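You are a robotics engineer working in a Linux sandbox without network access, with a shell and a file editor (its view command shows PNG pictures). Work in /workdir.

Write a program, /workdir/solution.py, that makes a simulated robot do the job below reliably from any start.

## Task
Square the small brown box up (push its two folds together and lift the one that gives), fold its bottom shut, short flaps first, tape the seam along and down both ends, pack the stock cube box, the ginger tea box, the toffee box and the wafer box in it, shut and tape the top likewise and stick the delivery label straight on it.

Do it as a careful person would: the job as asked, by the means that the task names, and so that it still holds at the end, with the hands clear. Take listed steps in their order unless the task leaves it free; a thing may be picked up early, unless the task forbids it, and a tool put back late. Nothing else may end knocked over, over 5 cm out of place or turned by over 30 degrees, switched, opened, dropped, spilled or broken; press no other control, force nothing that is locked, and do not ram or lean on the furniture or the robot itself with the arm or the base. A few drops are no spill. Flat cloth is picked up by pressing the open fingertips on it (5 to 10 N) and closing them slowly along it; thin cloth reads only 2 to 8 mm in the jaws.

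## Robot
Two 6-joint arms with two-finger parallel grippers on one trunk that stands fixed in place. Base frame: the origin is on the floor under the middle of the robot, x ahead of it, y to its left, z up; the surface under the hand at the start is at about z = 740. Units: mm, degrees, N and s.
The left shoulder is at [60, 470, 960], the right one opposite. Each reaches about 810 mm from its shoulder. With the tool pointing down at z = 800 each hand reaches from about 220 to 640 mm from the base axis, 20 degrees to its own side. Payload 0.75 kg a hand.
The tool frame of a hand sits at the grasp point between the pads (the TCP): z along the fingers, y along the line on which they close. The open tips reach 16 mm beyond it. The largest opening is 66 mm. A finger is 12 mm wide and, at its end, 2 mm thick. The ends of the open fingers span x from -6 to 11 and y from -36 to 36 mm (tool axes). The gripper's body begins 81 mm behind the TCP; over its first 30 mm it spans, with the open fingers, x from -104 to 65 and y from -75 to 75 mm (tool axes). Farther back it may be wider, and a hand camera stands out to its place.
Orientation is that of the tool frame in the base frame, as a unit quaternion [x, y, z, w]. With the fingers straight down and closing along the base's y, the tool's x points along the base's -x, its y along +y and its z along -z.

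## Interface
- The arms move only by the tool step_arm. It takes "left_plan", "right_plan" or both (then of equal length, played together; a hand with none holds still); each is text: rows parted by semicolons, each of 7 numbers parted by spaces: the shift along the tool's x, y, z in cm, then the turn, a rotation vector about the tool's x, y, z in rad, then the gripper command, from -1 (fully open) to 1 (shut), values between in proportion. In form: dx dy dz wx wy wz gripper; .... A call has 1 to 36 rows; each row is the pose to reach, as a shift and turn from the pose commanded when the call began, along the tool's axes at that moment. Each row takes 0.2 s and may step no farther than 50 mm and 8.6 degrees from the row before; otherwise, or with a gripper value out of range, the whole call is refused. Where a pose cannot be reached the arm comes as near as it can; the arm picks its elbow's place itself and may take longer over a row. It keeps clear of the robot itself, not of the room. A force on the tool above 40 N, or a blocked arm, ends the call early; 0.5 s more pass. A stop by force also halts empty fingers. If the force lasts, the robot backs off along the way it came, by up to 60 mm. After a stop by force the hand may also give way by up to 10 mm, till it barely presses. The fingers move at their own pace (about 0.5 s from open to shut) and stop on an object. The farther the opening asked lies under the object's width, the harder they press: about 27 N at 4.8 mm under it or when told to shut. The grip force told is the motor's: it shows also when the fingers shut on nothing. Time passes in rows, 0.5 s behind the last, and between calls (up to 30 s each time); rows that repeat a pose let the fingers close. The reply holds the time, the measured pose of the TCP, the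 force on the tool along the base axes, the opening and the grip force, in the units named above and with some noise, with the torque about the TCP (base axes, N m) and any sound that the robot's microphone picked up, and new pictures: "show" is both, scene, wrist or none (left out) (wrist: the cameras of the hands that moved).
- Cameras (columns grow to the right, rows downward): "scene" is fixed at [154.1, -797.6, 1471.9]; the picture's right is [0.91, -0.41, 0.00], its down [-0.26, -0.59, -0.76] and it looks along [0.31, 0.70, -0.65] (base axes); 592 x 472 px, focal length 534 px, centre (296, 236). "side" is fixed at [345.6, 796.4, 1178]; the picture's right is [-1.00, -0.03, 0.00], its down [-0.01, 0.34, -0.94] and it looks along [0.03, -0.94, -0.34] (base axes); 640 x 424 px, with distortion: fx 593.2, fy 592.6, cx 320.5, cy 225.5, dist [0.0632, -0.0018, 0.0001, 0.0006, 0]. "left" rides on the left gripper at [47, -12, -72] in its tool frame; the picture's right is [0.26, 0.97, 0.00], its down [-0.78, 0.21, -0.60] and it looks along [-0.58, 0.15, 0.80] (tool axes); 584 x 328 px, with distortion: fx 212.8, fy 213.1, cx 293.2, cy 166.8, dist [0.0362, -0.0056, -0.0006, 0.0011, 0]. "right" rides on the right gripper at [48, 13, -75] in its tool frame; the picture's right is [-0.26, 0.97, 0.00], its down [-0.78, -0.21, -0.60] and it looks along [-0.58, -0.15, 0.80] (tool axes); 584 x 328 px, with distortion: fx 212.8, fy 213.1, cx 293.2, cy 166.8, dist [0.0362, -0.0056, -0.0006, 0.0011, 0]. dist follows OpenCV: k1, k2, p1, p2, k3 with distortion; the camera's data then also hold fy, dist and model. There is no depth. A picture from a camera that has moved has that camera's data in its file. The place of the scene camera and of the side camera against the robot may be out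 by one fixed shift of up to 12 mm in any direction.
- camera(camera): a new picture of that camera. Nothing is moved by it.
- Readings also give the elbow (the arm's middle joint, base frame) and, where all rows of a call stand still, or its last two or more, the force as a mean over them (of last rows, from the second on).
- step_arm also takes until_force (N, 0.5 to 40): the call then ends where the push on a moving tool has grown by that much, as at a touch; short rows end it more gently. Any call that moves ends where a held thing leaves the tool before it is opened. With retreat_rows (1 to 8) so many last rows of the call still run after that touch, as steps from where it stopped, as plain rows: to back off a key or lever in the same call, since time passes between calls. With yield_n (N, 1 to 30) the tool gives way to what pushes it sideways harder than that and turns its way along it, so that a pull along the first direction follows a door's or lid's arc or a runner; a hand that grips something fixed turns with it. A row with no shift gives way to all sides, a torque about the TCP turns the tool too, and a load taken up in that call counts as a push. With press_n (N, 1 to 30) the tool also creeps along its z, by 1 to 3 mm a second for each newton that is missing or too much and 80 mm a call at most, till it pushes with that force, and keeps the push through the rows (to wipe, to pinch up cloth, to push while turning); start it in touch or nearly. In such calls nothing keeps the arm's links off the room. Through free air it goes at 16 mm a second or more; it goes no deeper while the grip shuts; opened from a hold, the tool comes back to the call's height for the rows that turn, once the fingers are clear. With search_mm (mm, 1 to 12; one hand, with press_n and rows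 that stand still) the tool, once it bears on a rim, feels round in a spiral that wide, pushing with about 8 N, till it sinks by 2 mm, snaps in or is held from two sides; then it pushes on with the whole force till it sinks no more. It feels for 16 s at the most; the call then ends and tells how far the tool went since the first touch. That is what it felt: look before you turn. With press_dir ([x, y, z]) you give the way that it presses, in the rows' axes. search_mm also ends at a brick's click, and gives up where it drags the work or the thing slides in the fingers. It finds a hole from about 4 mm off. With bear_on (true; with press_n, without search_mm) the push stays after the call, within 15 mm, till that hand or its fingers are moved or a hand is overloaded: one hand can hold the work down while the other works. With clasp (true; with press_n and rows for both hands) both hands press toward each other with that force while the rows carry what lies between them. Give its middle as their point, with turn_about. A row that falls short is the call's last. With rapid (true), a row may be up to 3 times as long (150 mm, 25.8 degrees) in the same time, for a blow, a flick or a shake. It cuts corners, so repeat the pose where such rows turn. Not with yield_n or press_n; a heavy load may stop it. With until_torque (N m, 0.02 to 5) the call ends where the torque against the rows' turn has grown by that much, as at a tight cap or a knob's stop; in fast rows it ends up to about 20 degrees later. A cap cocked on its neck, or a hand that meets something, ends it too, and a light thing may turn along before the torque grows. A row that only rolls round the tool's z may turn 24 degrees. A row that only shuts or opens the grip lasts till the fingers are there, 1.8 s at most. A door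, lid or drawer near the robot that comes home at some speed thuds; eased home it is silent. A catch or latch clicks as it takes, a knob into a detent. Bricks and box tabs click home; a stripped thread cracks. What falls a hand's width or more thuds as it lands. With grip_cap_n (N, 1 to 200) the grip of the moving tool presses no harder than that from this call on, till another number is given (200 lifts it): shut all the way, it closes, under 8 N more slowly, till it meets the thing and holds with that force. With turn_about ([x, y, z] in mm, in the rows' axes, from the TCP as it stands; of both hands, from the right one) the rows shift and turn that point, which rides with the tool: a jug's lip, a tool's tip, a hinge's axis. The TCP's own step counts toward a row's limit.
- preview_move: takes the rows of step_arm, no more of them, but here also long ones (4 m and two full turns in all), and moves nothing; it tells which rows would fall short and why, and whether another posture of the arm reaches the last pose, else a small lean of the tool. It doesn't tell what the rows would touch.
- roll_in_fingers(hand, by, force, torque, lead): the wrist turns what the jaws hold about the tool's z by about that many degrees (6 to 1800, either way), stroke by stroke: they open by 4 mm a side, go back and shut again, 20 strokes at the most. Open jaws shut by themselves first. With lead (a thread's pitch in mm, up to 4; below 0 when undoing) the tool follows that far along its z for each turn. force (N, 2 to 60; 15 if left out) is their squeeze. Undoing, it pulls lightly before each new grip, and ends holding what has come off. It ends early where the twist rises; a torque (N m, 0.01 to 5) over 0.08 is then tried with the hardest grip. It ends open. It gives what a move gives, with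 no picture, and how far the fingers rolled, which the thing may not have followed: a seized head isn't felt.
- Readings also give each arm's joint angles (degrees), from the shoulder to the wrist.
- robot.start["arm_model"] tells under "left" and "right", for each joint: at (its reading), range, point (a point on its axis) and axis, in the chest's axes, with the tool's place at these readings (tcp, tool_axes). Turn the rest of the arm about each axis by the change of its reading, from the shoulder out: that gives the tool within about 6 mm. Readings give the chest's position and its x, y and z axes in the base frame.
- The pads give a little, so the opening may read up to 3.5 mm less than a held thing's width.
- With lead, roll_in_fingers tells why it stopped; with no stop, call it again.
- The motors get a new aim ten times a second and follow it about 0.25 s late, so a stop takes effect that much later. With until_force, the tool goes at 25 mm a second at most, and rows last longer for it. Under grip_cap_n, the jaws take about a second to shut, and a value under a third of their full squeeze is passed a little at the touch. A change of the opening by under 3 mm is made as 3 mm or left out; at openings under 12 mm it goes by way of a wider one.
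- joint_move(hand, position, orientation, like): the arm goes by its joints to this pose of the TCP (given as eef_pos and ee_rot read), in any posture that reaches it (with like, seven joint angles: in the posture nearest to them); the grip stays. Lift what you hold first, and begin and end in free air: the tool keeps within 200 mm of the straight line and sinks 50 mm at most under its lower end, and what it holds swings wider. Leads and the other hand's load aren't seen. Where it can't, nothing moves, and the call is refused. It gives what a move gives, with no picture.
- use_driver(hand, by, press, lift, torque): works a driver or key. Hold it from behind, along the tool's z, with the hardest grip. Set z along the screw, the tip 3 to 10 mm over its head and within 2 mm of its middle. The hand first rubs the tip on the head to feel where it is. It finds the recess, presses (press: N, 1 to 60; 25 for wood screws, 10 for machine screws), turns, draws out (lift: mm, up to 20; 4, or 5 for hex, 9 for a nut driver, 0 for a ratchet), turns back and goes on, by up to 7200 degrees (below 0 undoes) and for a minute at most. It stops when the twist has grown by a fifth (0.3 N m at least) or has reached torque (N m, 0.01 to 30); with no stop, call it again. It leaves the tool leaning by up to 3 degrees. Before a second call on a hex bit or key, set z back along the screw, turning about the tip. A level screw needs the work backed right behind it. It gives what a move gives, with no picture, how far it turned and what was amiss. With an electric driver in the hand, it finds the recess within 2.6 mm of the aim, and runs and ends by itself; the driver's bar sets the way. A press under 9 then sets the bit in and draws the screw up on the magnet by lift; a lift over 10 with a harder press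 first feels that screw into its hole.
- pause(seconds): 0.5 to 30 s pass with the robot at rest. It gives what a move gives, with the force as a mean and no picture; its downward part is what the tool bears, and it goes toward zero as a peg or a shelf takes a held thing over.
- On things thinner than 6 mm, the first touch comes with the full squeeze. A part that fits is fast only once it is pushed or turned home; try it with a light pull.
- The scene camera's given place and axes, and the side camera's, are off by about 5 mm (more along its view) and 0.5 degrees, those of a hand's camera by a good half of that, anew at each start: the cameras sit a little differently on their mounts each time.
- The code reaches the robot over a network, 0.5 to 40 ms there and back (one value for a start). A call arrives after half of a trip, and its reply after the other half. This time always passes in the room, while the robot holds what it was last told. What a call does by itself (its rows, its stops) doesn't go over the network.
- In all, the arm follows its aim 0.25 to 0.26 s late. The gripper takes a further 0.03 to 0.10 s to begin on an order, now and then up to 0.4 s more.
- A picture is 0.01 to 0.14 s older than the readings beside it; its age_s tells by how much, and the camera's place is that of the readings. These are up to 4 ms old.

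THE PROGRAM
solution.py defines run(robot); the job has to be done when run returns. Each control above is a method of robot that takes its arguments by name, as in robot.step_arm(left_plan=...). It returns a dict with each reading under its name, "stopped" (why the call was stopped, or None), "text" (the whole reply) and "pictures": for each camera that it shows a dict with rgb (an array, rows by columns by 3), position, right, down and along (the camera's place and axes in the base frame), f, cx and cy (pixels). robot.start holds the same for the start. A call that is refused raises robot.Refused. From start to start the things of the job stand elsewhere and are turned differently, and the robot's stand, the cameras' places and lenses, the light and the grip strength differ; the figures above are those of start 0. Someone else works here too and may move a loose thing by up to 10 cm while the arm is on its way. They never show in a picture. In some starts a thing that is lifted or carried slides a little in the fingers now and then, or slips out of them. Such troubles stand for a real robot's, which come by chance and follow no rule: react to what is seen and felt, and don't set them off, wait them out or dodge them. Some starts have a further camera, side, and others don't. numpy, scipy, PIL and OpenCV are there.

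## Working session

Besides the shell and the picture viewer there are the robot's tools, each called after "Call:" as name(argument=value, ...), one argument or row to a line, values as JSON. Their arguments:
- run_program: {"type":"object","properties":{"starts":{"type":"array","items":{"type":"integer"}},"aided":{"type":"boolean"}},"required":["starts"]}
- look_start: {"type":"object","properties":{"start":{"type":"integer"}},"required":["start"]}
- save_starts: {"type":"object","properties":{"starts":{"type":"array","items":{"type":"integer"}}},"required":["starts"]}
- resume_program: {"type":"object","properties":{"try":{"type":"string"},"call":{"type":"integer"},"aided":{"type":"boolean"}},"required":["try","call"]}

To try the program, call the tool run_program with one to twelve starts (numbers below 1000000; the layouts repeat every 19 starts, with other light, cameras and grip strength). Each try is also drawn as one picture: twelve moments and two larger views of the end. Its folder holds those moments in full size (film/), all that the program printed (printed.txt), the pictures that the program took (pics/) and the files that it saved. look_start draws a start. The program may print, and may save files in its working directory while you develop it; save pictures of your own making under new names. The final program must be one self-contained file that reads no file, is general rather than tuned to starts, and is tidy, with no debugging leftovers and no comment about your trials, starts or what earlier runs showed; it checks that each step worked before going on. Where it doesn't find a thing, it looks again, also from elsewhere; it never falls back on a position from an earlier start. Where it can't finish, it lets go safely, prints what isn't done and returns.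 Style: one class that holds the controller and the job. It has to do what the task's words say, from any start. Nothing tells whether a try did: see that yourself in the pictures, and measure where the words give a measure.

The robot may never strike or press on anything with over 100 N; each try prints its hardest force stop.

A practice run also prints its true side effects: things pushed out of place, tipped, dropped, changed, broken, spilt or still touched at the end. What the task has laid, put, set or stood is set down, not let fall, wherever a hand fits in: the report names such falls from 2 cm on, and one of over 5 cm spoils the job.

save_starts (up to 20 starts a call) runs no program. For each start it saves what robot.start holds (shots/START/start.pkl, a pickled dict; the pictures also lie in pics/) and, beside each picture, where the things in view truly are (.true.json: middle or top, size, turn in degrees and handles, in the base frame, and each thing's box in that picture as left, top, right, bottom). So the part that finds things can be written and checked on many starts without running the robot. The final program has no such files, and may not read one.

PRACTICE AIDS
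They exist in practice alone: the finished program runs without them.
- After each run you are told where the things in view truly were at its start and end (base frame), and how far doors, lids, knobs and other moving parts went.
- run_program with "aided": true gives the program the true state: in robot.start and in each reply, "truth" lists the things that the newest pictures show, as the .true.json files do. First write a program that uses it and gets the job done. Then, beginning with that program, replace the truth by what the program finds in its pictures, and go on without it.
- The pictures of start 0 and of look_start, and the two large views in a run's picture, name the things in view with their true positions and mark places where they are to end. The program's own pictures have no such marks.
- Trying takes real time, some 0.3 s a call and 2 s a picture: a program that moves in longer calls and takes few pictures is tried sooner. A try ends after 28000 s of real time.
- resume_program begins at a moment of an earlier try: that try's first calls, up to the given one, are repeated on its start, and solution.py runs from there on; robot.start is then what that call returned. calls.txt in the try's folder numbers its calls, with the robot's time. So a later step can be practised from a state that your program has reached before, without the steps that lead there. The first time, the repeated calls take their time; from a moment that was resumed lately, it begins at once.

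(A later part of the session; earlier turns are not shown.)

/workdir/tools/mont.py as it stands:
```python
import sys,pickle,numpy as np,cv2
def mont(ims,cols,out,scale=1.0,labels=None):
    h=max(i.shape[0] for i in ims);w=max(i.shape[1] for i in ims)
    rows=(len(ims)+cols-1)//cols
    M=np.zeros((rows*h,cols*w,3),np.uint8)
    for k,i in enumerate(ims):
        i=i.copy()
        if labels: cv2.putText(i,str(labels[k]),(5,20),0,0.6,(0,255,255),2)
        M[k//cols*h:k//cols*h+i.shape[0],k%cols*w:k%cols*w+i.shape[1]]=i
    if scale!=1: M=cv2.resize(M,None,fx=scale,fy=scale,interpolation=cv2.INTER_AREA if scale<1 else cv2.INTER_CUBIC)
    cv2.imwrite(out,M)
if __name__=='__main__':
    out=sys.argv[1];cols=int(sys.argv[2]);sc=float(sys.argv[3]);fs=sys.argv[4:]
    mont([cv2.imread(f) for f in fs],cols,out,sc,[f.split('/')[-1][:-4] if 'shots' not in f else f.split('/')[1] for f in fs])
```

Call:
run_program(
  starts=[7,21,25,30,35,27,13,17],
  aided=true,
)

```text
start 7: the program ran to its end; ended at 837 s after 272 calls; force stops 0; side effects: none; picture: runs/063_start7/film.png
truly, at the start (base frame, mm): small brown box middle [319.0, -153.0, 742.0], turned -80.0 degrees; stock cube box middle [330.0, 60.0, 755.0], turned -93.0 degrees; small brown box inside top [275.0, -161.0, 818.0], turned -80.0 degrees; ginger tea box middle [304.0, 259.0, 760.0], turned 74.0 degrees; toffee box middle [448.0, 64.0, 756.0], turned -40.0 degrees; wafer box middle [456.0, 219.0, 759.0], turned 21.0 degrees; delivery label middle [598.0, 136.0, 815.0], turned -113.0 degrees; small brown box left wall middle [313.0, -118.0, 748.0], turned to 2.0 degrees (shut 90.0, open 0.0); small brown box left top flap middle [397.0, -103.0, 748.0], turned to 0.0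 degrees (shut 90.0, open 0.0); small brown box left bottom flap middle [229.0, -133.0, 748.0], turned to 0.0 degrees (shut 90.0, open 0.0); small brown box front top flap middle [407.0, -137.0, 742.0], turned to 0.0 degrees (shut 90.0, open 0.0); small brown box front bottom flap middle [232.0, -169.0, 742.0], turned to 0.0 degrees (shut 90.0, open 0.0); small brown box back wall middle [346.0, -300.0, 751.0], turned to 178.0 degrees (shut 90.0, open 0.0); small brown box back top flap middle [433.0, -285.0, 751.0], turned to 0.0 degrees (shut 90.0, open 0.0); label feeder middle [622.0, 126.0, 777.0], turned -113.0 degrees; small brown box back bottom flap middle [258.0, -316.0, 751.0], turned to 0.0 degrees (shut 90.0, open 0.0)
truly, at the end (base frame, mm): small brown box middle [371.0, -46.0, 866.0], turned 159.0 degrees; stock cube box middle [331.0, 53.0, 755.0], turned -93.0 degrees; small brown box inside top [344.0, -117.0, 911.0], turned 159.0 degrees; ginger tea box middle [304.0, 259.0, 760.0], turned 74.0 degrees; toffee box middle [448.0, 64.0, 756.0], turned -40.0 degrees; wafer box middle [456.0, 219.0, 759.0], turned 21.0 degrees; delivery label middle [598.0, 136.0, 815.0], turned -113.0 degrees; small brown box back wall middle [316.0, -189.0, 866.0], turned to 90.2 degrees (shut 90.0, open 0.0); small brown box back bottom flap middle [330.0, -154.0, 917.0], turned to 90.2 degrees (shut 90.0, open 0.0); small brown box left bottom flap middle [412.0, -144.0, 913.0], turned to 90.0 degrees (shut 90.0, open 0.0); small brown box left wall middle [448.0, -157.0, 866.0], turned to 89.8 degrees (shut 90.0, open 0.0); small brown box right bottom flap middle [275.0, -91.0, 913.0], turned to 90.0 degrees (shut 90.0, open 0.0); red tape gun middle [529.0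, -461.0, 769.0], turned 21.0 degrees; small brown box back top flap middle [316.0, -189.0, 778.0], turned to 0.6 degrees (shut 90.0, open 0.0); small brown box front bottom flap middle [357.0, -81.0, 917.0], turned to 90.3 degrees (shut 90.0, open 0.0); small brown box right wall middle [239.0, -78.0, 866.0], turned to 89.8 degrees (shut 90.0, open 0.0)
truly, parts that move: small brown box left wall turns from 90 (shut) to 0 (open) degrees: 2 at the start, 2 to 92.1 on the way, 89.8 at the end; small brown box left top flap turns from 90 (shut) to 0 (open) degrees: 0 at the start, 0 to 0 on the way, 0 at the end; small brown box left bottom flap turns from 90 (shut) to 0 (open) degrees: 0 at the start, 0 to 127.4 on the way, 90 at the end; small brown box front top flap turns from 90 (shut) to 0 (open) degrees: 0 at the start, -2.3 to 1.9 on the way, 1.4 at the end; small brown box front bottom flap turns from 90 (shut) to 0 (open) degrees: 0 at the start, -1.5 to 90.3 on the way, 90.3 at the end; small brown box back wall turns from 90 (shut) to 0 (open) degrees: 178 at the start, 88 to 178 on the way, 90.2 at the end; small brown box back top flap turns from 90 (shut) to 0 (open) degrees: 0 at the start, -1.5 to 6.6 on the way, 0.6 at the end; small brown box back bottom flap turns from 90 (shut) to 0 (open) degrees: 0 at the start, -5.1 to 90.3 on the way, 90.2 at the end
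Could not shut and tape its bottom: the tape has gaps.
Could not shut and tape its bottom: the tape has gaps.
Could not shut and tape its bottom: the tape has gaps.
Not done: shut and tape its bottom, turn it over, pack the first of the goods, pack the second of the goods, pack the third of the goods, pack the last of the goods, shut and tape the top, stick the label on, clear the hands.

start 21: the program ran to its end; ended at 397 s after 151 calls; force stops 1, the hardest at 44 N; side effects: none; picture: runs/063_start21/film.png
truly, at the start (base frame, mm): small brown box middle [386.0, -202.0, 742.0], turned -112.0 degrees; stock cube box middle [398.0, -23.0, 755.0], turned -160.0 degrees; small brown box inside top [344.0, -186.0, 818.0], turned -112.0 degrees; ginger tea box middle [384.0, 144.0, 760.0], turned -175.0 degrees; toffee box middle [347.0, 271.0, 756.0], turned 96.0 degrees; wafer box middle [610.0, -57.0, 759.0], turned -71.0 degrees; delivery label middle [572.0, 94.0, 815.0], turned -84.0 degrees; small brown box back top flap middle [412.0, -374.0, 751.0], turned to 0.0 degrees (shut 90.0, open 0.0); small brown box back wall middle [330.0, -341.0, 751.0], turned to 178.0 degrees (shut 90.0, open 0.0); small brown box front top flap middle [468.0, -235.0, 742.0], turned to 0.0 degrees (shut 90.0, open 0.0); small brown box left top flap middle [478.0, -201.0, 748.0], turned to 0.0 degrees (shut 90.0, open 0.0); small brown box left wall middle [399.0, -170.0, 748.0], turned to 2.0 degrees (shut 90.0, open 0.0); small brown box back bottom flap middle [247.0, -308.0, 751.0], turned to 0.0 degrees (shut 90.0, open 0.0); small brown box right bottom flap middle [238.0, -342.0, 744.0], turned to -0.0 degrees (shut 90.0, open 0.0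); red tape gun middle [401.0, -591.0, 769.0], turned 5.0 degrees; small brown box front bottom flap middle [303.0, -169.0, 742.0], turned to 0.0 degrees (shut 90.0, open 0.0)
truly, at the end (base frame, mm): small brown box middle [349.0, -162.0, 742.0], turned -106.0 degrees; stock cube box middle [270.0, 40.0, 755.0], turned 16.0 degrees; small brown box inside top [306.0, -150.0, 818.0], turned -106.0 degrees; ginger tea box middle [384.0, 144.0, 760.0], turned -175.0 degrees; toffee box middle [347.0, 271.0, 756.0], turned 96.0 degrees; wafer box middle [610.0, -57.0, 759.0], turned -71.0 degrees; delivery label middle [572.0, 94.0, 815.0], turned -84.0 degrees; small brown box back wall middle [309.0, -307.0, 751.0], turned to 178.0 degrees (shut 90.0, open 0.0); red tape gun middle [401.0, -591.0, 769.0], turned 5.0 degrees; small brown box back top flap middle [394.0, -331.0, 751.0], turned to -0.1 degrees (shut 90.0, open 0.0); small brown box right bottom flap middle [217.0, -318.0, 744.0], turned to -0.0 degrees (shut 90.0, open 0.0); small brown box back bottom flap middle [223.0, -283.0, 751.0], turned to 0.4 degrees (shut 90.0, open 0.0)
truly, parts that move: small brown box back top flap turns from 90 (shut) to 0 (open) degrees: 0 at the start, -0.2 to 0.1 on the way, -0.1 at the end; small brown box back wall turns from 90 (shut) to 0 (open) degrees: 178 at the start, 178 to 178 on the way, 178 at the end; small brown box front top flap turns from 90 (shut) to 0 (open) degrees: 0 at the start, 0 to 0.4 on the way, 0.3 at the end; small brown box left top flap turns from 90 (shut) to 0 (open) degrees: 0 at the start, 0 to 0.1 on the way, 0.1 at the end; small brown box left wall turns from 90 (shut) to 0 (open) degrees: 2 at the start, 2 to 2 on the way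, 2 at the end; small brown box back bottom flap turns from 90 (shut) to 0 (open) degrees: 0 at the start, 0 to 0.4 on the way, 0.4 at the end; small brown box right bottom flap turns from 90 (shut) to 0 (open) degrees: -0 at the start, -0 to 0.1 on the way, -0 at the end; small brown box front bottom flap turns from 90 (shut) to 0 (open) degrees: 0 at the start, 0 to 0.5 on the way, 0.5 at the end
Could not square the box: the fold has not risen.
Could not square the box: the fold has not risen.
Could not stand it up: the fingers missed the flap.
Could not stand it up: the fingers missed the flap.
Could not stand it up: the fingers missed the flap.
Not done: stand it up, shut and tape its bottom, turn it over, pack the first of the goods, pack the second of the goods, pack the third of the goods, pack the last of the goods, shut and tape the top, stick the label on, clear the hands.

start 25: the program ran to its end; ended at 285 s after 120 calls; force stops 9, the hardest at 59 N; side effects: none; picture: runs/063_start25/film.png
truly, at the start (base frame, mm): small brown box middle [356.0, -196.0, 742.0], turned -115.0 degrees; stock cube box middle [252.0, 14.0, 755.0], turned 0.0 degrees; small brown box inside top [316.0, -177.0, 818.0], turned -115.0 degrees; ginger tea box middle [346.0, 242.0, 760.0], turned 15.0 degrees; toffee box middle [355.0, -10.0, 756.0], turned -8.0 degrees; wafer box middle [325.0, 135.0, 759.0], turned 126.0 degrees; delivery label middle [493.0, 44.0, 815.0], turned -73.0 degrees; label feeder middle [518.0, 51.0, 777.0], turned -73.0 degrees; small brown box left bottom flap middle [294.0, -128.0, 748.0], turned to 0.0 degrees (shut 90.0, open 0.0); small brown box back top flap middle [374.0, -370.0, 751.0], turned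 to 0.0 degrees (shut 90.0, open 0.0); small brown box back wall middle [293.0, -332.0, 751.0], turned to 178.0 degrees (shut 90.0, open 0.0); small brown box right top flap middle [356.0, -400.0, 744.0], turned to -0.0 degrees (shut 90.0, open 0.0); small brown box front top flap middle [437.0, -234.0, 742.0], turned to 0.0 degrees (shut 90.0, open 0.0); small brown box left top flap middle [448.0, -200.0, 748.0], turned to 0.0 degrees (shut 90.0, open 0.0); small brown box right wall middle [278.0, -364.0, 744.0], turned to 2.0 degrees (shut 90.0, open 0.0); small brown box left wall middle [371.0, -164.0, 748.0], turned to 2.0 degrees (shut 90.0, open 0.0)
truly, at the end (base frame, mm): small brown box middle [361.0, -191.0, 742.0], turned -114.0 degrees; stock cube box middle [448.0, 165.0, 755.0], turned 106.0 degrees; small brown box inside top [320.0, -173.0, 819.0], turned -114.0 degrees; ginger tea box middle [346.0, 242.0, 760.0], turned 15.0 degrees; toffee box middle [269.0, 43.0, 756.0], turned -165.0 degrees; wafer box middle [325.0, 135.0, 759.0], turned 126.0 degrees; delivery label middle [493.0, 44.0, 815.0], turned -73.0 degrees; small brown box right wall middle [286.0, -361.0, 744.0], turned to 2.0 degrees (shut 90.0, open 0.0); small brown box right top flap middle [364.0, -395.0, 744.0], turned to 0.0 degrees (shut 90.0, open 0.0); small brown box back wall middle [300.0, -329.0, 751.0], turned to 178.0 degrees (shut 90.0, open 0.0); small brown box back top flap middle [381.0, -364.0, 751.0], turned to 0.0 degrees (shut 90.0, open 0.0); red tape gun middle [394.0, -576.0, 769.0], turned 27.0 degrees; small brown box back bottom flap middle [219.0, -293.0, 751.0], turned to 0.0 degrees (shut 90.0, open 0.0); small brown box front top flap middle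 [442.0, -227.0, 742.0], turned to -0.0 degrees (shut 90.0, open 0.0)
truly, parts that move: small brown box left bottom flap turns from 90 (shut) to 0 (open) degrees: 0 at the start, 0 to 0 on the way, 0 at the end; small brown box back top flap turns from 90 (shut) to 0 (open) degrees: 0 at the start, 0 to 0 on the way, 0 at the end; small brown box back wall turns from 90 (shut) to 0 (open) degrees: 178 at the start, 178 to 178 on the way, 178 at the end; small brown box right top flap turns from 90 (shut) to 0 (open) degrees: -0 at the start, -0 to -0 on the way, 0 at the end; small brown box front top flap turns from 90 (shut) to 0 (open) degrees: 0 at the start, 0 to 0 on the way, -0 at the end; small brown box left top flap turns from 90 (shut) to 0 (open) degrees: 0 at the start, 0 to 0 on the way, 0 at the end; small brown box right wall turns from 90 (shut) to 0 (open) degrees: 2 at the start, 2 to 2 on the way, 2 at the end; small brown box left wall turns from 90 (shut) to 0 (open) degrees: 2 at the start, 2 to 2 on the way, 2 at the end
Could not square the box: a move ended early: stopped in row 1 (right hand): the force on the tool passed its limit at 55 N (the readings are from after the stop); the commanded pose is now the measured one.
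Could not square the box: a move ended early: stopped in row 1 (right hand): the force on the tool passed its limit at 54 N (the readings are from after the stop); the commanded pose is now the measured one.
Could not square the box: a move ended early: stopped in row 1 (right hand): the force on the tool passed its limit at 49 N (the readings are from after the stop); the commanded pose is now the measured one.
Not done: square the box, stand it up, shut and tape its bottom, turn it over, pack the first of the goods, pack the second of the goods, pack the third of the goods, pack the last of the goods, shut and tape the top, stick the label on, clear the hands.

start 30: the program ran to its end; ended at 690 s after 227 calls; force stops 0; side effects: none; picture: runs/063_start30/film.png
truly, at the start (base frame, mm): small brown box middle [399.0, -94.0, 742.0], turned -107.0 degrees; stock cube box middle [231.0, 85.0, 755.0], turned 1.0 degrees; small brown box inside top [356.0, -81.0, 818.0], turned -107.0 degrees; ginger tea box middle [359.0, 99.0, 760.0], turned 164.0 degrees; toffee box middle [330.0, 294.0, 756.0], turned -62.0 degrees; wafer box middle [295.0, 193.0, 759.0], turned -5.0 degrees; delivery label middle [482.0, 155.0, 815.0], turned -61.0 degrees; label feeder middle [505.0, 167.0, 777.0], turned -61.0 degrees; small brown box front bottom flap middle [314.0, -68.0, 742.0], turned to 0.0 degrees (shut 90.0, open 0.0); small brown box left bottom flap middle [328.0, -36.0, 748.0], turned to 0.0 degrees (shut 90.0, open 0.0); small brown box back bottom flap middle [270.0, -211.0, 751.0], turned to 0.0 degrees (shut 90.0, open 0.0); small brown box left wall middle [409.0, -61.0, 748.0], turned to 2.0 degrees (shut 90.0, open 0.0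); small brown box back wall middle [355.0, -237.0, 751.0], turned to 178.0 degrees (shut 90.0, open 0.0); small brown box right bottom flap middle [263.0, -246.0, 744.0], turned to -0.0 degrees (shut 90.0, open 0.0); small brown box right wall middle [344.0, -271.0, 744.0], turned to 2.0 degrees (shut 90.0, open 0.0); small brown box front top flap middle [484.0, -121.0, 742.0], turned to 0.0 degrees (shut 90.0, open 0.0)
truly, at the end (base frame, mm): small brown box middle [363.0, -53.0, 866.0], turned 158.0 degrees; stock cube box middle [230.0, 95.0, 755.0], turned 5.0 degrees; small brown box inside top [334.0, -125.0, 911.0], turned 158.0 degrees; ginger tea box middle [444.0, 285.0, 760.0], turned -165.0 degrees; toffee box middle [330.0, 294.0, 756.0], turned -62.0 degrees; wafer box middle [295.0, 193.0, 759.0], turned -5.0 degrees; delivery label middle [482.0, 155.0, 815.0], turned -61.0 degrees; small brown box back bottom flap middle [313.0, -171.0, 945.0], turned to 42.5 degrees (shut 90.0, open 0.0); red tape gun middle [348.0, -495.0, 769.0], turned 3.0 degrees; small brown box back wall middle [304.0, -195.0, 866.0], turned to 90.9 degrees (shut 90.0, open 0.0); small brown box left bottom flap middle [402.0, -151.0, 915.0], turned to 87.8 degrees (shut 90.0, open 0.0); small brown box left wall middle [437.0, -166.0, 866.0], turned to 89.1 degrees (shut 90.0, open 0.0); small brown box right bottom flap middle [264.0, -98.0, 915.0], turned to 87.1 degrees (shut 90.0, open 0.0); small brown box front bottom flap middle [351.0, -82.0, 940.0], turned to 52.6 degrees (shut 90.0, open 0.0); small brown box back top flap middle [304.0, -195.0, 778.0], turned to 1.1 degrees (shut 90.0, open 0.0); small brown box left top flap middle [437.0, -166.0, 782.0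], turned to -0.0 degrees (shut 90.0, open 0.0)
truly, parts that move: small brown box front bottom flap turns from 90 (shut) to 0 (open) degrees: 0 at the start, -1.4 to 90.3 on the way, 52.6 at the end; small brown box left bottom flap turns from 90 (shut) to 0 (open) degrees: 0 at the start, 0 to 121.3 on the way, 87.8 at the end; small brown box back bottom flap turns from 90 (shut) to 0 (open) degrees: 0 at the start, -11 to 90.3 on the way, 42.5 at the end; small brown box left wall turns from 90 (shut) to 0 (open) degrees: 2 at the start, 2 to 92.9 on the way, 89.1 at the end; small brown box back wall turns from 90 (shut) to 0 (open) degrees: 178 at the start, 87.1 to 178 on the way, 90.9 at the end; small brown box right bottom flap turns from 90 (shut) to 0 (open) degrees: -0 at the start, -0 to 121 on the way, 87.1 at the end; small brown box right wall turns from 90 (shut) to 0 (open) degrees: 2 at the start, 2 to 92.9 on the way, 89.1 at the end; small brown box front top flap turns from 90 (shut) to 0 (open) degrees: 0 at the start, -0.1 to 1.8 on the way, 0.6 at the end
Could not shut and tape its bottom: a move ended early: the arm could not follow.
Could not shut and tape its bottom: the tape was not cut.
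Could not shut and tape its bottom: the long flaps are not down.
Not done: shut and tape its bottom, turn it over, pack the first of the goods, pack the second of the goods, pack the third of the goods, pack the last of the goods, shut and tape the top, stick the label on, clear the hands.

start 35: the program ran to its end; ended at 495 s after 170 calls; force stops 0; side effects: none; picture: runs/063_start35/film.png
truly, at the start (base frame, mm): small brown box middle [385.0, -172.0, 742.0], turned -81.0 degrees; stock cube box middle [573.0, -48.0, 755.0], turned -34.0 degrees; small brown box inside top [341.0, -179.0, 818.0], turned -81.0 degrees; ginger tea box middle [416.0, 97.0, 760.0], turned -3.0 degrees; toffee box middle [485.0, 173.0, 756.0], turned -11.0 degrees; wafer box middle [441.0, 8.0, 759.0], turned 174.0 degrees; delivery label middle [642.0, 94.0, 815.0], turned -89.0 degrees; small brown box back wall middle [408.0, -320.0, 751.0], turned to 178.0 degrees (shut 90.0, open 0.0); small brown box right wall middle [414.0, -355.0, 744.0], turned to 2.0 degrees (shut 90.0, open 0.0); small brown box back top flap middle [496.0, -306.0, 751.0], turned to 0.0 degrees (shut 90.0, open 0.0); small brown box back bottom flap middle [321.0, -334.0, 751.0], turned to 0.0 degrees (shut 90.0, open 0.0); small brown box right top flap middle [498.0, -341.0, 744.0], turned to -0.0 degrees (shut 90.0, open 0.0); small brown box right bottom flap middle [330.0, -368.0, 744.0], turned to -0.0 degrees (shut 90.0, open 0.0); small brown box left wall middle [379.0, -137.0, 748.0], turned to 2.0 degrees (shut 90.0, open 0.0); small brown box front top flap middle [472.0, -158.0, 742.0], turned to 0.0 degrees (shut 90.0, open 0.0); small brown box front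 bottom flap middle [297.0, -186.0, 742.0], turned to 0.0 degrees (shut 90.0, open 0.0)
truly, at the end (base frame, mm): small brown box middle [421.0, -37.0, 866.0], turned 158.0 degrees; stock cube box middle [573.0, -48.0, 755.0], turned -34.0 degrees; small brown box inside top [392.0, -108.0, 911.0], turned 158.0 degrees; ginger tea box middle [416.0, 97.0, 760.0], turned -3.0 degrees; toffee box middle [485.0, 173.0, 756.0], turned -11.0 degrees; wafer box middle [385.0, 204.0, 759.0], turned -119.0 degrees; delivery label middle [642.0, 94.0, 815.0], turned -89.0 degrees; small brown box back bottom flap middle [375.0, -151.0, 940.0], turned to 52.7 degrees (shut 90.0, open 0.0); small brown box back wall middle [363.0, -179.0, 866.0], turned to 90.2 degrees (shut 90.0, open 0.0); small brown box left bottom flap middle [460.0, -136.0, 915.0], turned to 87.2 degrees (shut 90.0, open 0.0); small brown box right bottom flap middle [324.0, -80.0, 915.0], turned to 87.2 degrees (shut 90.0, open 0.0); small brown box back top flap middle [364.0, -178.0, 778.0], turned to 1.3 degrees (shut 90.0, open 0.0); small brown box left wall middle [496.0, -150.0, 866.0], turned to 89.8 degrees (shut 90.0, open 0.0); small brown box front bottom flap middle [410.0, -65.0, 940.0], turned to 52.6 degrees (shut 90.0, open 0.0); small brown box right wall middle [288.0, -66.0, 866.0], turned to 89.8 degrees (shut 90.0, open 0.0)
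truly, parts that move: small brown box back wall turns from 90 (shut) to 0 (open) degrees: 178 at the start, 90.1 to 178 on the way, 90.2 at the end; small brown box right wall turns from 90 (shut) to 0 (open) degrees: 2 at the start, 2 to 89.9 on the way, 89.8 at the end; small brown box back top flap turns from 90 (shut) to 0 (open) degrees: 0 at the start, -2.2 to 3.6 on the way, 1.3 at the end; small brown box back bottom flap turns from 90 (shut) to 0 (open) degrees: 0 at the start, -9.3 to 90.3 on the way, 52.7 at the end; small brown box right top flap turns from 90 (shut) to 0 (open) degrees: -0 at the start, -0 to -0 on the way, 0 at the end; small brown box right bottom flap turns from 90 (shut) to 0 (open) degrees: -0 at the start, -0 to 132 on the way, 87.2 at the end; small brown box left wall turns from 90 (shut) to 0 (open) degrees: 2 at the start, 2 to 89.9 on the way, 89.8 at the end; small brown box front top flap turns from 90 (shut) to 0 (open) degrees: 0 at the start, -1.1 to 3.5 on the way, 2.2 at the end
Could not shut and tape its bottom: a move ended early: stopped in row 5 (right hand): the arm was blocked; the commanded pose is now the measured one.
Could not let go: a move ended early: stopped in row 6 (right hand): the arm was blocked; the commanded pose is now the measured one.
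Could not shut and tape its bottom: a move ended early: stopped in row 6 (right hand): the arm was blocked; the commanded pose is now the measured one.
Could not let go: a move ended early: stopped in row 7 (right hand): the arm was blocked; the commanded pose is now the measured one.
Could not shut and tape its bottom: a move ended early: stopped in row 21 (right hand): the arm was blocked; the commanded pose is now the measured one.
Not done: shut and tape its bottom, turn it over, pack the first of the goods, pack the second of the goods, pack the third of the goods, pack the last of the goods, shut and tape the top, stick the label on, clear the hands.

start 27: the program ran to its end; ended at 902 s after 306 calls; force stops 0; side effects: none; picture: runs/063_start27/film.png
truly, at the start (base frame, mm): small brown box middle [414.0, -150.0, 742.0], turned -74.0 degrees; stock cube box middle [296.0, 34.0, 755.0], turned 16.0 degrees; small brown box inside top [371.0, -163.0, 818.0], turned -74.0 degrees; ginger tea box middle [241.0, 159.0, 760.0], turned -3.0 degrees; toffee box middle [415.0, 35.0, 756.0], turned -84.0 degrees; wafer box middle [404.0, 218.0, 759.0], turned 154.0 degrees; delivery label middle [540.0, 58.0, 815.0], turned -55.0 degrees; small brown box back bottom flap middle [371.0, -319.0, 751.0], turned to 0.0 degrees (shut 90.0, open 0.0); small brown box back wall middle [456.0, -294.0, 751.0], turned to 178.0 degrees (shut 90.0, open 0.0); small brown box front bottom flap middle [328.0, -175.0, 742.0], turned to 0.0 degrees (shut 90.0, open 0.0); small brown box left bottom flap middle [322.0, -140.0, 748.0], turned to 0.0 degrees (shut 90.0, open 0.0); small brown box left wall middle [404.0, -116.0, 748.0], turned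 to 2.0 degrees (shut 90.0, open 0.0); small brown box right bottom flap middle [384.0, -351.0, 744.0], turned to -0.0 degrees (shut 90.0, open 0.0); small brown box right wall middle [466.0, -328.0, 744.0], turned to 2.0 degrees (shut 90.0, open 0.0); small brown box back top flap middle [541.0, -269.0, 751.0], turned to 0.0 degrees (shut 90.0, open 0.0); small brown box front top flap middle [499.0, -125.0, 742.0], turned to 0.0 degrees (shut 90.0, open 0.0)
truly, at the end (base frame, mm): small brown box middle [366.0, -45.0, 866.0], turned 155.0 degrees; stock cube box middle [262.0, 39.0, 755.0], turned -165.0 degrees; small brown box inside top [334.0, -114.0, 911.0], turned 155.0 degrees; ginger tea box middle [241.0, 159.0, 760.0], turned -3.0 degrees; toffee box middle [401.0, 79.0, 756.0], turned -75.0 degrees; wafer box middle [404.0, 218.0, 759.0], turned 154.0 degrees; delivery label middle [540.0, 58.0, 815.0], turned -55.0 degrees; small brown box back wall middle [301.0, -184.0, 866.0], turned to 90.2 degrees (shut 90.0, open 0.0); small brown box back bottom flap middle [317.0, -149.0, 917.0], turned to 90.3 degrees (shut 90.0, open 0.0); small brown box left bottom flap middle [400.0, -146.0, 913.0], turned to 90.0 degrees (shut 90.0, open 0.0); red tape gun middle [446.0, -526.0, 769.0], turned -3.0 degrees; small brown box left wall middle [435.0, -162.0, 866.0], turned to 89.8 degrees (shut 90.0, open 0.0); small brown box right bottom flap middle [267.0, -83.0, 913.0], turned to 90.0 degrees (shut 90.0, open 0.0); small brown box back top flap middle [301.0, -183.0, 778.0], turned to 0.5 degrees (shut 90.0, open 0.0); small brown box front bottom flap middle [350.0, -79.0, 917.0], turned to 90.3 degrees (shut 90.0, open 0.0); small brown box left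 top flap middle [435.0, -162.0, 782.0], turned to 0.0 degrees (shut 90.0, open 0.0)
truly, parts that move: small brown box back bottom flap turns from 90 (shut) to 0 (open) degrees: 0 at the start, -10.3 to 90.3 on the way, 90.3 at the end; small brown box back wall turns from 90 (shut) to 0 (open) degrees: 178 at the start, 88.7 to 178 on the way, 90.2 at the end; small brown box front bottom flap turns from 90 (shut) to 0 (open) degrees: 0 at the start, -1.5 to 90.3 on the way, 90.3 at the end; small brown box left bottom flap turns from 90 (shut) to 0 (open) degrees: 0 at the start, 0 to 129 on the way, 90 at the end; small brown box left wall turns from 90 (shut) to 0 (open) degrees: 2 at the start, 2 to 91.3 on the way, 89.8 at the end; small brown box right bottom flap turns from 90 (shut) to 0 (open) degrees: -0 at the start, -0 to 123.4 on the way, 90 at the end; small brown box right wall turns from 90 (shut) to 0 (open) degrees: 2 at the start, 2 to 91.3 on the way, 89.8 at the end; small brown box back top flap turns from 90 (shut) to 0 (open) degrees: 0 at the start, -1.4 to 1.4 on the way, 0.5 at the end
Could not shut and tape its bottom: the tape has gaps.
Could not shut and tape its bottom: the tape has gaps.
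Could not shut and tape its bottom: the tape has gaps.
Not done: shut and tape its bottom, turn it over, pack the first of the goods, pack the second of the goods, pack the third of the goods, pack the last of the goods, shut and tape the top, stick the label on, clear the hands.

start 13: the program ran to its end; ended at 528 s after 199 calls; force stops 2, the hardest at 44 N; side effects: none; picture: runs/063_start13/film.png
truly, at the start (base frame, mm): stock cube box middle [299.0, -30.0, 755.0], turned -13.0 degrees; small brown box inside top [371.0, -223.0, 818.0], turned -106.0 degrees; ginger tea box middle [273.0, 90.0, 760.0], turned 53.0 degrees; toffee box middle [449.0, -18.0, 756.0], turned 66.0 degrees; wafer box middle [518.0, 146.0, 759.0], turned -11.0 degrees; delivery label middle [596.0, 19.0, 815.0], turned -91.0 degrees; small brown box back wall middle [372.0, -380.0, 751.0], turned to 178.0 degrees (shut 90.0, open 0.0); small brown box back top flap middle [457.0, -405.0, 751.0], turned to 0.0 degrees (shut 90.0, open 0.0); small brown box right wall middle [362.0, -414.0, 744.0], turned to 2.0 degrees (shut 90.0, open 0.0); small brown box back bottom flap middle [287.0, -355.0, 751.0], turned to 0.0 degrees (shut 90.0, open 0.0); small brown box right top flap middle [444.0, -437.0, 744.0], turned to -0.0 degrees (shut 90.0, open 0.0); small brown box right bottom flap middle [281.0, -390.0, 744.0], turned to -0.0 degrees (shut 90.0, open 0.0); small brown box left wall middle [424.0, -202.0, 748.0], turned to 2.0 degrees (shut 90.0, open 0.0); small brown box front top flap middle [499.0, -261.0, 742.0], turned to 0.0 degrees (shut 90.0, open 0.0); small brown box front bottom flap middle [328.0, -211.0, 742.0], turned to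 0.0 degrees (shut 90.0, open 0.0); small brown box left top flap middle [505.0, -226.0, 748.0], turned to 0.0 degrees (shut 90.0, open 0.0)
truly, at the end (base frame, mm): small brown box middle [375.0, 13.0, 866.0], turned 176.0 degrees; stock cube box middle [400.0, 156.0, 755.0], turned 15.0 degrees; small brown box inside top [369.0, -64.0, 911.0], turned 176.0 degrees; ginger tea box middle [273.0, 95.0, 760.0], turned 52.0 degrees; toffee box middle [409.0, 67.0, 756.0], turned -13.0 degrees; wafer box middle [518.0, 146.0, 759.0], turned -11.0 degrees; delivery label middle [596.0, 19.0, 815.0], turned -91.0 degrees; small brown box back bottom flap middle [359.0, -139.0, 955.0], turned to 0.9 degrees (shut 90.0, open 0.0); small brown box back wall middle [359.0, -140.0, 866.0], turned to 91.8 degrees (shut 90.0, open 0.0); red tape gun middle [397.0, -663.0, 769.0], turned 20.0 degrees; small brown box right bottom flap middle [289.0, -58.0, 931.0], turned to 62.4 degrees (shut 90.0, open 0.0); small brown box left bottom flap middle [444.0, -68.0, 928.0], turned to 66.8 degrees (shut 90.0, open 0.0); small brown box back top flap middle [359.0, -139.0, 778.0], turned to 1.3 degrees (shut 90.0, open 0.0)
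truly, parts that move: small brown box back wall turns from 90 (shut) to 0 (open) degrees: 178 at the start, 86.8 to 178 on the way, 91.8 at the end; small brown box back top flap turns from 90 (shut) to 0 (open) degrees: 0 at the start, -6.5 to 19 on the way, 1.3 at the end; small brown box right wall turns from 90 (shut) to 0 (open) degrees: 2 at the start, 2 to 93.2 on the way, 88.2 at the end; small brown box back bottom flap turns from 90 (shut) to 0 (open) degrees: 0 at the start, -10.4 to 2.4 on the way, 0.9 at the end; small brown box right top flap turns from 90 (shut) to 0 (open) degrees: -0 at the start, -0.8 to -0 on the way, -0 at the end; small brown box right bottom flap turns from 90 (shut) to 0 (open) degrees: -0 at the start, -0 to 118.3 on the way, 62.4 at the end; small brown box left wall turns from 90 (shut) to 0 (open) degrees: 2 at the start, 2 to 93.3 on the way, 88.2 at the end; small brown box front top flap turns from 90 (shut) to 0 (open) degrees: 0 at the start, -10.2 to 7.3 on the way, -4.1 at the end
Could not shut and tape its bottom: a move ended early: stopped in row 17 (right hand): the force on the tool passed its limit at 44 N (the readings are from after the stop); the commanded pose is now the measured one.
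Could not shut and tape its bottom: the right hand cannot get at its work.
Could not shut and tape its bottom: a move ended early: stopped in row 20 (left hand): the force on the tool passed its limit at 40 N (the readings are from after the stop); the commanded pose is now the measured one.
Not done: shut and tape its bottom, turn it over, pack the first of the goods, pack the second of the goods, pack the third of the goods, pack the last of the goods, shut and tape the top, stick the label on, clear the hands.

start 17: the program ran to its end; ended at 836 s after 305 calls; force stops 0; side effects: none; picture: runs/063_start17/film.png
truly, at the start (base frame, mm): small brown box middle [460.0, -143.0, 742.0], turned -124.0 degrees; stock cube box middle [283.0, -21.0, 755.0], turned 27.0 degrees; small brown box inside top [423.0, -118.0, 818.0], turned -124.0 degrees; ginger tea box middle [271.0, 144.0, 760.0], turned -119.0 degrees; toffee box middle [459.0, 93.0, 756.0], turned 177.0 degrees; wafer box middle [428.0, 205.0, 759.0], turned 154.0 degrees; delivery label middle [566.0, 138.0, 815.0], turned -107.0 degrees; small brown box back bottom flap middle [303.0, -217.0, 751.0], turned to 0.0 degrees (shut 90.0, open 0.0); small brown box front bottom flap middle [387.0, -93.0, 742.0], turned to 0.0 degrees (shut 90.0, open 0.0); small brown box left bottom flap middle [410.0, -66.0, 748.0], turned to 0.0 degrees (shut 90.0, open 0.0); small brown box right bottom flap middle [287.0, -249.0, 744.0], turned to -0.0 degrees (shut 90.0, open 0.0); small brown box back wall middle [377.0, -267.0, 751.0], turned to 178.0 degrees (shut 90.0, open 0.0); small brown box left wall middle [480.0, -113.0, 748.0], turned to 2.0 degrees (shut 90.0, open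 0.0); small brown box right wall middle [357.0, -296.0, 744.0], turned to 2.0 degrees (shut 90.0, open 0.0); label feeder middle [590.0, 130.0, 777.0], turned -107.0 degrees; small brown box back top flap middle [451.0, -317.0, 751.0], turned to 0.0 degrees (shut 90.0, open 0.0)
truly, at the end (base frame, mm): small brown box middle [339.0, -34.0, 866.0], turned 157.0 degrees; stock cube box middle [308.0, 247.0, 755.0], turned 61.0 degrees; small brown box inside top [309.0, -105.0, 911.0], turned 157.0 degrees; ginger tea box middle [271.0, 144.0, 760.0], turned -119.0 degrees; toffee box middle [491.0, 287.0, 756.0], turned -165.0 degrees; wafer box middle [396.0, 163.0, 759.0], turned 106.0 degrees; delivery label middle [566.0, 138.0, 815.0], turned -107.0 degrees; small brown box back bottom flap middle [293.0, -140.0, 917.0], turned to 90.1 degrees (shut 90.0, open 0.0); small brown box back wall middle [278.0, -175.0, 866.0], turned to 90.3 degrees (shut 90.0, open 0.0); small brown box left bottom flap middle [376.0, -133.0, 913.0], turned to 89.8 degrees (shut 90.0, open 0.0); small brown box left wall middle [411.0, -149.0, 866.0], turned to 89.7 degrees (shut 90.0, open 0.0); red tape gun middle [500.0, -488.0, 769.0], turned 23.0 degrees; small brown box right bottom flap middle [240.0, -76.0, 913.0], turned to 89.8 degrees (shut 90.0, open 0.0); small brown box front bottom flap middle [324.0, -69.0, 917.0], turned to 90.1 degrees (shut 90.0, open 0.0); small brown box back top flap middle [278.0, -175.0, 778.0], turned to 1.0 degrees (shut 90.0, open 0.0); small brown box left top flap middle [411.0, -149.0, 782.0], turned to 0.0 degrees (shut 90.0, open 0.0)
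truly, parts that move: small brown box back bottom flap turns from 90 (shut) to 0 (open) degrees: 0 at the start, -10.3 to 90.3 on the way, 90.1 at the end; small brown box front bottom flap turns from 90 (shut) to 0 (open) degrees: 0 at the start, -1.1 to 90.3 on the way, 90.1 at the end; small brown box left bottom flap turns from 90 (shut) to 0 (open) degrees: 0 at the start, 0 to 115.2 on the way, 89.8 at the end; small brown box right bottom flap turns from 90 (shut) to 0 (open) degrees: -0 at the start, -0 to 120.5 on the way, 89.8 at the end; small brown box back wall turns from 90 (shut) to 0 (open) degrees: 178 at the start, 87.2 to 178 on the way, 90.3 at the end; small brown box left wall turns from 90 (shut) to 0 (open) degrees: 2 at the start, 2 to 92.8 on the way, 89.7 at the end; small brown box right wall turns from 90 (shut) to 0 (open) degrees: 2 at the start, 2 to 92.8 on the way, 89.7 at the end; small brown box back top flap turns from 90 (shut) to 0 (open) degrees: 0 at the start, -0.2 to 1.4 on the way, 1 at the end
Could not shut and tape its bottom: the tape has gaps.
Could not shut and tape its bottom: a move ended early: stopped in row 26 (right hand): the arm was blocked; the commanded pose is now the measured one.
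Could not shut and tape its bottom: the tape has gaps.
Not done: shut and tape its bottom, turn it over, pack the first of the goods, pack the second of the goods, pack the third of the goods, pack the last of the goods, shut and tape the top, stick the label on, clear the hands.
```

```bash
cd /workdir; for s in 7 27 17; do echo == $s; grep -E "^HUE" runs/063_start$s/log.txt | sed -E 's/\] \[.*/]/' | cut -c1-90 | tr '\n' ';'; echo; done; ./lt 063_start7 125 150 'travel|fit|put' | cut -c1-150
```

```text
== 7
HUE 1 [-6 -7 -2 -1 -3 -3];HUE 1 [-3 -3 -4 -3 1 1];HUE 1 [-1 -3 -1 -1 -2 -3];HUE 1 [-4 -2 -2 -5 -2 -2];HUE 1 [-3 -3 -2 -1 -3 -5];HUE 1 [-1 -0 -3 1 1 -2];
== 27
HUE 1 [34 34 33 34 35 35];HUE 0 [-1 -1 -1 -1 -2 -1 -2 -2 -2 -3 30 37 42 49 55];HUE 0 [-1 -0 -1 -1 -0 -2 -2 -2 -2 43 47 49 52 55];HUE 1 [49 49 46 45 47 47];HUE 0 [-2 -2 -3 -1 -2 -1 -2 -4 -3 -2 -3 -2 49 53 57 59 64 69];HUE 0 [-1 -3 -3 -2 -4 48 51 55];HUE 1 [33 35 33 34 35 36];HUE 0 [-1 -2 11 11 12 14 20 27 35 43 51 59 61 61 64];HUE 0 [-2 -3 -2 -2 46 53 54 58 59 64 66 66 69 70 69 69 65 65];
== 17
HUE 1 [34 32 33 34 35 35];HUE 0 [-2 -2 -2 -1 -3 -25 -15 -4 11 24 36];HUE 0 [-3 -2 -2 -4 -21 -18 -11 -2 11 22 33 45 56 64];HUE 1 [0 1 1 1 1 1];HUE 1 [1 -1 0 1 -0 -1];
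125 tape/take_gun:1628 F[-3 2 -2] w22.1 red t [447 -536 830] y27 t61
126 tape/take_gun:1628 F[0 1 -7] w21.8 red t [451 -541 886] y29 t76
132 tape/roll:1635 F[1 0 -2] w21.8 phi 141 t90 [133 -6 13] fk [133 -1 10] box [1 -3 0]
133 roll_on/roll:1635 F[11 -2 -6] w22.8 phi 136 t91 [126 -8 -4] fk [120 -2 6] box [1 -3 0] < rip
134 roll_on/roll:1635 F[4 -1 -7] w23.4 phi 133 t91 [127 -9 23] fk [115 -2 41] box [1 -3 0]
135 tape/roll:1635 F[6 2 -5] w21.8 phi 112 t90 [104 -8 71] fk [104 -1 73] box [1 -3 0]
137 tape/roll:1635 F[4 1 1] w21.8 phi 105 t91 [44 -1 67] fk [50 3 63] box [1 -3 0] < snap, rip, rip
138 seal/tape:1669 L [409 -69 935] F[-1 0 21]
139 tape/roll:1635 F[4 2 1] w21.8 phi 105 t92 [-99 0 67] fk [-92 4 64] box [1 -3 0] < rip, rip, rip, rip
140 tape/roll:1635 F[1 -4 -3] w21.8 phi 55 t94 [-137 -1 54] fk [-128 0 58] box [1 -3 0]
141 tape/roll:1635 F[1 -4 -2] w21.8 phi 18 t90 [-133 -3 49] fk [-129 1 54] box [1 -3 0]
143 roll_on/roll:1635 F[-6 5 -7] w22.4 phi 23 t90 [-127 -7 33] fk [-118 2 49] box [1 -3 0] < rip
144 roll_on/roll:1635 F[-5 2 -2] w23.4 phi 26 t91 [-126 -8 -8] fk [-114 2 15] box [1 -3 0] < rip
145 cut/roll:1635 F[-5 5 -2] w24.1 phi 60 t91 [-133 -9 -2] fk [-102 1 13] box [1 -3 0] < snap
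146 tape/roll:1635 F[0 0 -7] w24.1 phi 67 t90 [-184 -13 30] fk [-151 -2 43] box [1 -3 0]
147 seal/tape:1676 L [437 14 1009] F[7 -5 0]
```

```bash
cd /workdir && cat > lt <<'EOF'
#!/bin/bash
/workdir/lg $1 $2 $3 "${4:-travel}" | sed -E 's/[a-z_\/]*roll:[0-9]+ //; s/R \[[-0-9 ]+\] //; s/roller //; s/ \|//g; s/F\[[-0-9 ]+\] //; s/phi //' | awk '{b=$0; sub(/.* box /,"",b); if(b==last) sub(/ box \[.*/,""); else if ($0~/ box /) last=b; print}' | tr '\n' '~' | sed -E 's/~> [0-9]+ heard:/ </g; s/rip,? ?/r/g' | tr '~' '\n'
EOF
grep -h "take/jaws" runs/063_start{27,17}/log.txt | grep -oE "w2[12].. g[0-9]+" | tr '\n' ' '; ./lt 063_start27 150 306 'travel|fit|put|take|SAW|HUE|shut|let_go|TROU' | cut -c1-130
```

```text
w22.1 g31 w22.1 g31 w22.1 g31 w21.6 g33 w21.6 g32 w21.6 g33 162 e[-1 1 -4] w21.8 142 t91 [136 -6 16] fk [133 0 10] box [0 -1 0]
163 e[5 -7 -4] w22.1 139 t91 [127 -10 7] fk [122 -1 5] < r
164 e[3 -7 -8] w22.4 137 t91 [126 -12 38] fk [117 -3 41] < r
165 e[1 1 -6] w22.1 112 t92 [107 -4 78] fk [105 1 75]
167 e[0 0 1] w21.8 103 t94 [51 1 67] fk [52 2 60] < rr
168 seal/tape:1669 L [403 -75 935] e[2 -8 42] small [366 -45 866] y155 t90
169 e[-1 0 1] w21.8 103 t94 [-94 1 67] fk [-93 2 60] box [0 -2 0] < snap
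170 e[0 -1 -4] w21.8 54 t95 [-135 2 61] fk [-130 -2 58]
171 e[0 -1 -3] w21.8 19 t90 [-137 0 51] fk [-130 -1 55] box [0 -1 0]
173 e[-9 2 0] w21.8 19 t90 [-126 -4 50] fk [-120 2 53] box [0 -2 0] < r
174 e[-9 2 0] w21.8 19 t90 [-126 -4 11] fk [-120 3 15] < r
175 e[-5 2 -2] w21.8 60 t91 [-131 -6 2] fk [-123 0 1] < snap
176 e[0 -2 -6] w21.8 59 t90 [-161 -11 43] fk [-152 -3 42]
177 seal/tape:1676 L [438 7 1008] e[1 1 -6] F[1 0 -3]
217 e[-2 0 -4] w21.8 142 t91 [135 -9 16] fk [133 -2 10] box [1 -4 0]
218 e[4 -8 -3] w22.1 139 t91 [127 -10 8] fk [122 -3 5] < r
219 e[4 -7 -8] w22.4 137 t91 [126 -13 38] fk [118 -3 41] < rr
220 e[0 2 -8] w21.8 112 t91 [105 -4 77] fk [104 0 73]
222 e[1 0 2] w21.8 103 t93 [52 1 67] fk [53 2 61] < r
223 seal/tape:1669 L [403 -72 935] e[2 -8 42] F[3 -3 23] < r
224 e[-1 0 1] w21.8 104 t93 [-95 0 67] fk [-93 2 60] < snap
225 e[0 -1 -5] w21.8 54 t95 [-134 1 60] fk [-129 -2 57]
226 e[-1 -1 -4] w21.8 19 t90 [-138 -1 50] fk [-131 -2 53]
228 e[-9 1 -2] w21.8 21 t91 [-128 -3 42] fk [-121 0 49] < r
229 e[-8 1 -1] w22.1 21 t91 [-128 -6 6] fk [-119 1 14] < r
230 e[-5 1 -2] w22.1 60 t91 [-132 -8 0] fk [-120 -1 2] < snap
231 e[-1 0 -7] w22.1 60 t91 [-167 -9 40] fk [-153 -3 41]
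232 seal/tape:1676 L [436 10 1009] e[0 -1 -4] F[3 -1 -2]
273 e[-2 1 -4] w21.8 142 t89 [136 -10 15] fk [133 -1 10] box [-1 -5 0]
274 e[5 -8 -3] w21.8 140 t90 [125 -12 10] fk [122 -3 5] < r
275 e[3 -7 -9] w22.4 137 t90 [126 -12 36] fk [118 -3 39] < rr
276 e[-1 1 -7] w21.8 112 t91 [105 -5 77] fk [103 -1 73] < r
278 e[0 1 1] w21.8 103 t94 [50 1 67] fk [52 1 60] < r
279 seal/tape:1669 L [406 -71 935] e[3 -9 42] F[5 -5 25] < r
280 e[0 1 1] w21.8 103 t94 [-94 2 67] fk [-93 2 60] box [-1 -6 0] < r
281 e[-1 0 -6] w21.8 55 t96 [-138 3 58] fk [-131 -2 55] < snap
282 e[-1 -1 -5] w21.8 18 t91 [-138 1 51] fk [-131 -1 53]
284 e[-9 2 -2] w21.8 20 t91 [-129 -3 44] fk [-121 1 49] < r
285 e[-9 1 0] w21.8 21 t91 [-129 -5 8] fk [-120 1 15] < rr
286 e[-4 1 -3] w22.1 61 t91 [-134 -9 1] fk [-122 -1 0] < snap
287 e[-1 0 -6] w22.1 59 t91 [-163 -10 44] fk [-153 -2 43]
288 seal/tape:1676 L [437 11 1010] e[0 -1 -3] F[4 -3 -1]
MARK 4 call 306
```

```bash
cd /workdir && for s in 7 27 17; do grep "see_gun" runs/063_start$s/log.txt | sed -E 's/fit //; s/[a-z_\/]+:[0-9]+ //; s/hits //; s/ doubt//' | tr '\n' ';'; echo; done; ./lt 063_start17 150 306 'travel|fit|put|take|SAW|HUE|shut|let_go|TROU' | cut -c1-130 | head -32
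```

```text
131 [-3.5 8.4 1.4] [54] of [101] 0.3;136 [ 2.3 -1. 1.5] [48] of [95] 0.3;142 [ 0.1 -1.5 -2.4] [57] of [98] 0.4;186 [ 3. 0.7 -9.8] [38] of [81] 0.4;191 [ 2.4 0.7 -0.8] [29] of [74] 0.5;197 [1.2 2. 1.1] [26] of [85] 0.5;240 [-0.4 -0.9 -1.8] [42] of [95] 0.2;245 [ 3.2 1.3 -2.9] [35] of [78] 0.3;251 [ 2.6 2.9 -4.2] [18] of [84] 0.5;
161 [0.7 8.6 1.8] [38] of [118] 0.3;166 [1.4 0.4 1.7] [48] of [112] 0.2;172 [ 0.5 -3.8 -3. ] [28] of [98] 0.3;216 [0.5 9. 1.8] [43] of [127] 0.2;221 [1.3 0.5 1.5] [52] of [109] 0.2;227 [ 0.7 -4. -2.8] [32] of [101] 0.3;272 [-0.9 6.5 0.1] [28] of [104] 0.3;277 [2. 3. 2.5] [46] of [110] 0.2;283 [ 0.7 -4.2 -2.8] [28] of [101] 0.3;
185 [ 0.6 2. -0.5] [62] of [99] 0.2;190 [1.1 1.5 3.5] [54] of [90] 0.3;196 [-1. -5.8 -6.3] [50] of [75] 0.3;271 [ 1.6 2. -0.9] [60] of [99] 0.2;276 [-0.1 -0.1 0. ] [57] of [90] 0.3;282 [-0. -2.1 -0.8] [39] of [83] 0.7;
186 e[-1 0 -3] w21.6 142 t89 [131 7 19] fk [134 -2 11] box [-5 3 0]
187 e[6 -8 -3] w21.6 139 t90 [121 5 11] fk [123 -1 6] < r
188 e[6 -7 -6] w22.0 138 t90 [121 4 46] fk [121 -1 43] < rr
189 e[1 1 -8] w21.6 111 t89 [103 8 76] fk [104 -1 73]
191 e[1 1 1] w21.6 103 t93 [46 18 67] fk [52 2 60] < rr
192 seal/tape:1669 L [412 -85 934] e[2 -6 41] F[2 -2 21]
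193 e[0 1 1] w21.6 104 t93 [-99 14 66] fk [-93 1 60] < rsnap, r
194 e[0 0 -3] w21.6 55 t95 [-139 16 61] fk [-129 0 59]
195 e[1 -1 -3] w21.6 19 t90 [-137 12 53] fk [-129 -1 54]
197 e[-10 3 -3] w22.0 22 t89 [-133 1 39] fk [-122 3 49] < r
198 e[-9 2 0] w22.0 23 t89 [-133 0 4] fk [-123 2 14] < rr
199 e[-6 3 -1] w22.3 61 t89 [-137 0 0] fk [-119 2 4] box [-4 3 0] < snap
200 e[0 1 -7] w22.3 62 t88 [-172 -6 38] fk [-152 -2 42]
201 seal/tape:1676 L [434 -1 1008] e[-1 -1 -5] F[6 -6 1]
> 237 stopped in row 26 (right hand): the arm was blocked
272 e[-1 0 1] w21.6 142 t89 [132 8 22] fk [135 -1 15]
273 e[0 -2 -6] w21.6 small [368 -49 866] y156 t90 142 t89 [109 7 16] fk [111 -2 9] box [-18 3 0]
274 e[1 1 -5] w21.6 small [362 -47 866] y156 t90 142 t89 [102 9 57] fk [105 1 49] box [-24 3 0]
275 e[2 0 -5] w21.6 113 t89 [100 8 83] fk [106 0 75]
277 e[0 0 1] w21.6 small [338 -34 866] y157 t90 102 t90 [49 9 65] fk [54 2 60] box [-50 4 0] < r
278 seal/tape:1669 L [415 -85 945] e[6 -7 52] F[1 0 1]
279 e[0 1 2] w21.6 103 t90 [-97 8 66] fk [-92 3 60] < snap
280 e[0 -1 2] w21.6 54 t96 [-134 7 67] fk [-127 1 65] < r
281 e[0 0 3] w21.6 16 t90 [-132 4 65] fk [-128 1 65]
283 e[-1 1 3] w21.6 15 t90 [-112 7 64] fk [-108 2 66]
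284 e[-2 2 8] w23.4 6 t89 [-96 5 63] fk [-101 6 42] < r
285 e[-2 1 15] w24.1 33 t90 [-59 4 64] fk [-78 8 42] < rr
286 e[-1 2 12] w23.8 32 t90 [-50 2 65] fk [-67 7 45] < r
287 e[-2 1 15] w23.8 33 t90 [-51 2 63] fk [-65 7 46] < r
288 e[1 0 2] w23.8 48 t90 [-130 1 64] fk [-147 2 53] < r
289 seal/tape:1676 L [433 4 1056] e[0 3 42] F[6 -4 0] < snap
MARK 4 call 305
```

```bash
cd /workdir && cat tools/full.py tools/pk.py; python3 tools/full.py 2 1 runs/063_start27/{161,166}.pk runs/063_start17/{190,196}.pk
```

```text
# full.py cols scale files.pk -> view/a.png
import sys,pickle,numpy as np,cv2,os
sys.path.insert(0,'/workdir/tools')
from mont import mont
cols,sc=int(sys.argv[1]),float(sys.argv[2]);ims=[]
for f in sys.argv[3:]:
    p=pickle.load(open(f,'rb'))['p'];im=p['rgb'][:,:,::-1]
    ims.append(cv2.resize((255*(im/255.)**.8).astype(np.uint8),None,fx=sc,fy=sc,interpolation=cv2.INTER_CUBIC))
mont(ims,cols,'/workdir/view/a.png',labels=[f.split('start')[-1].rsplit('.',1)[0] for f in sys.argv[3:]])
exec(open('/workdir/tools/off.py').read())
def load(run,n):
    d=pickle.load(open('/workdir/runs/%s/%03d.pk'%(run,n),'rb'));b=Off();b.offset,b.base,b.mount,b.cast,b.known,b.stance=[d[k] for k in('offset','base','mount','cast','known','stance')];b.d=d
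    b.truth={t['name']:dict(t,n=0) for t in d['truth'] or []};b.n=0
    return b,b.view(d)
```

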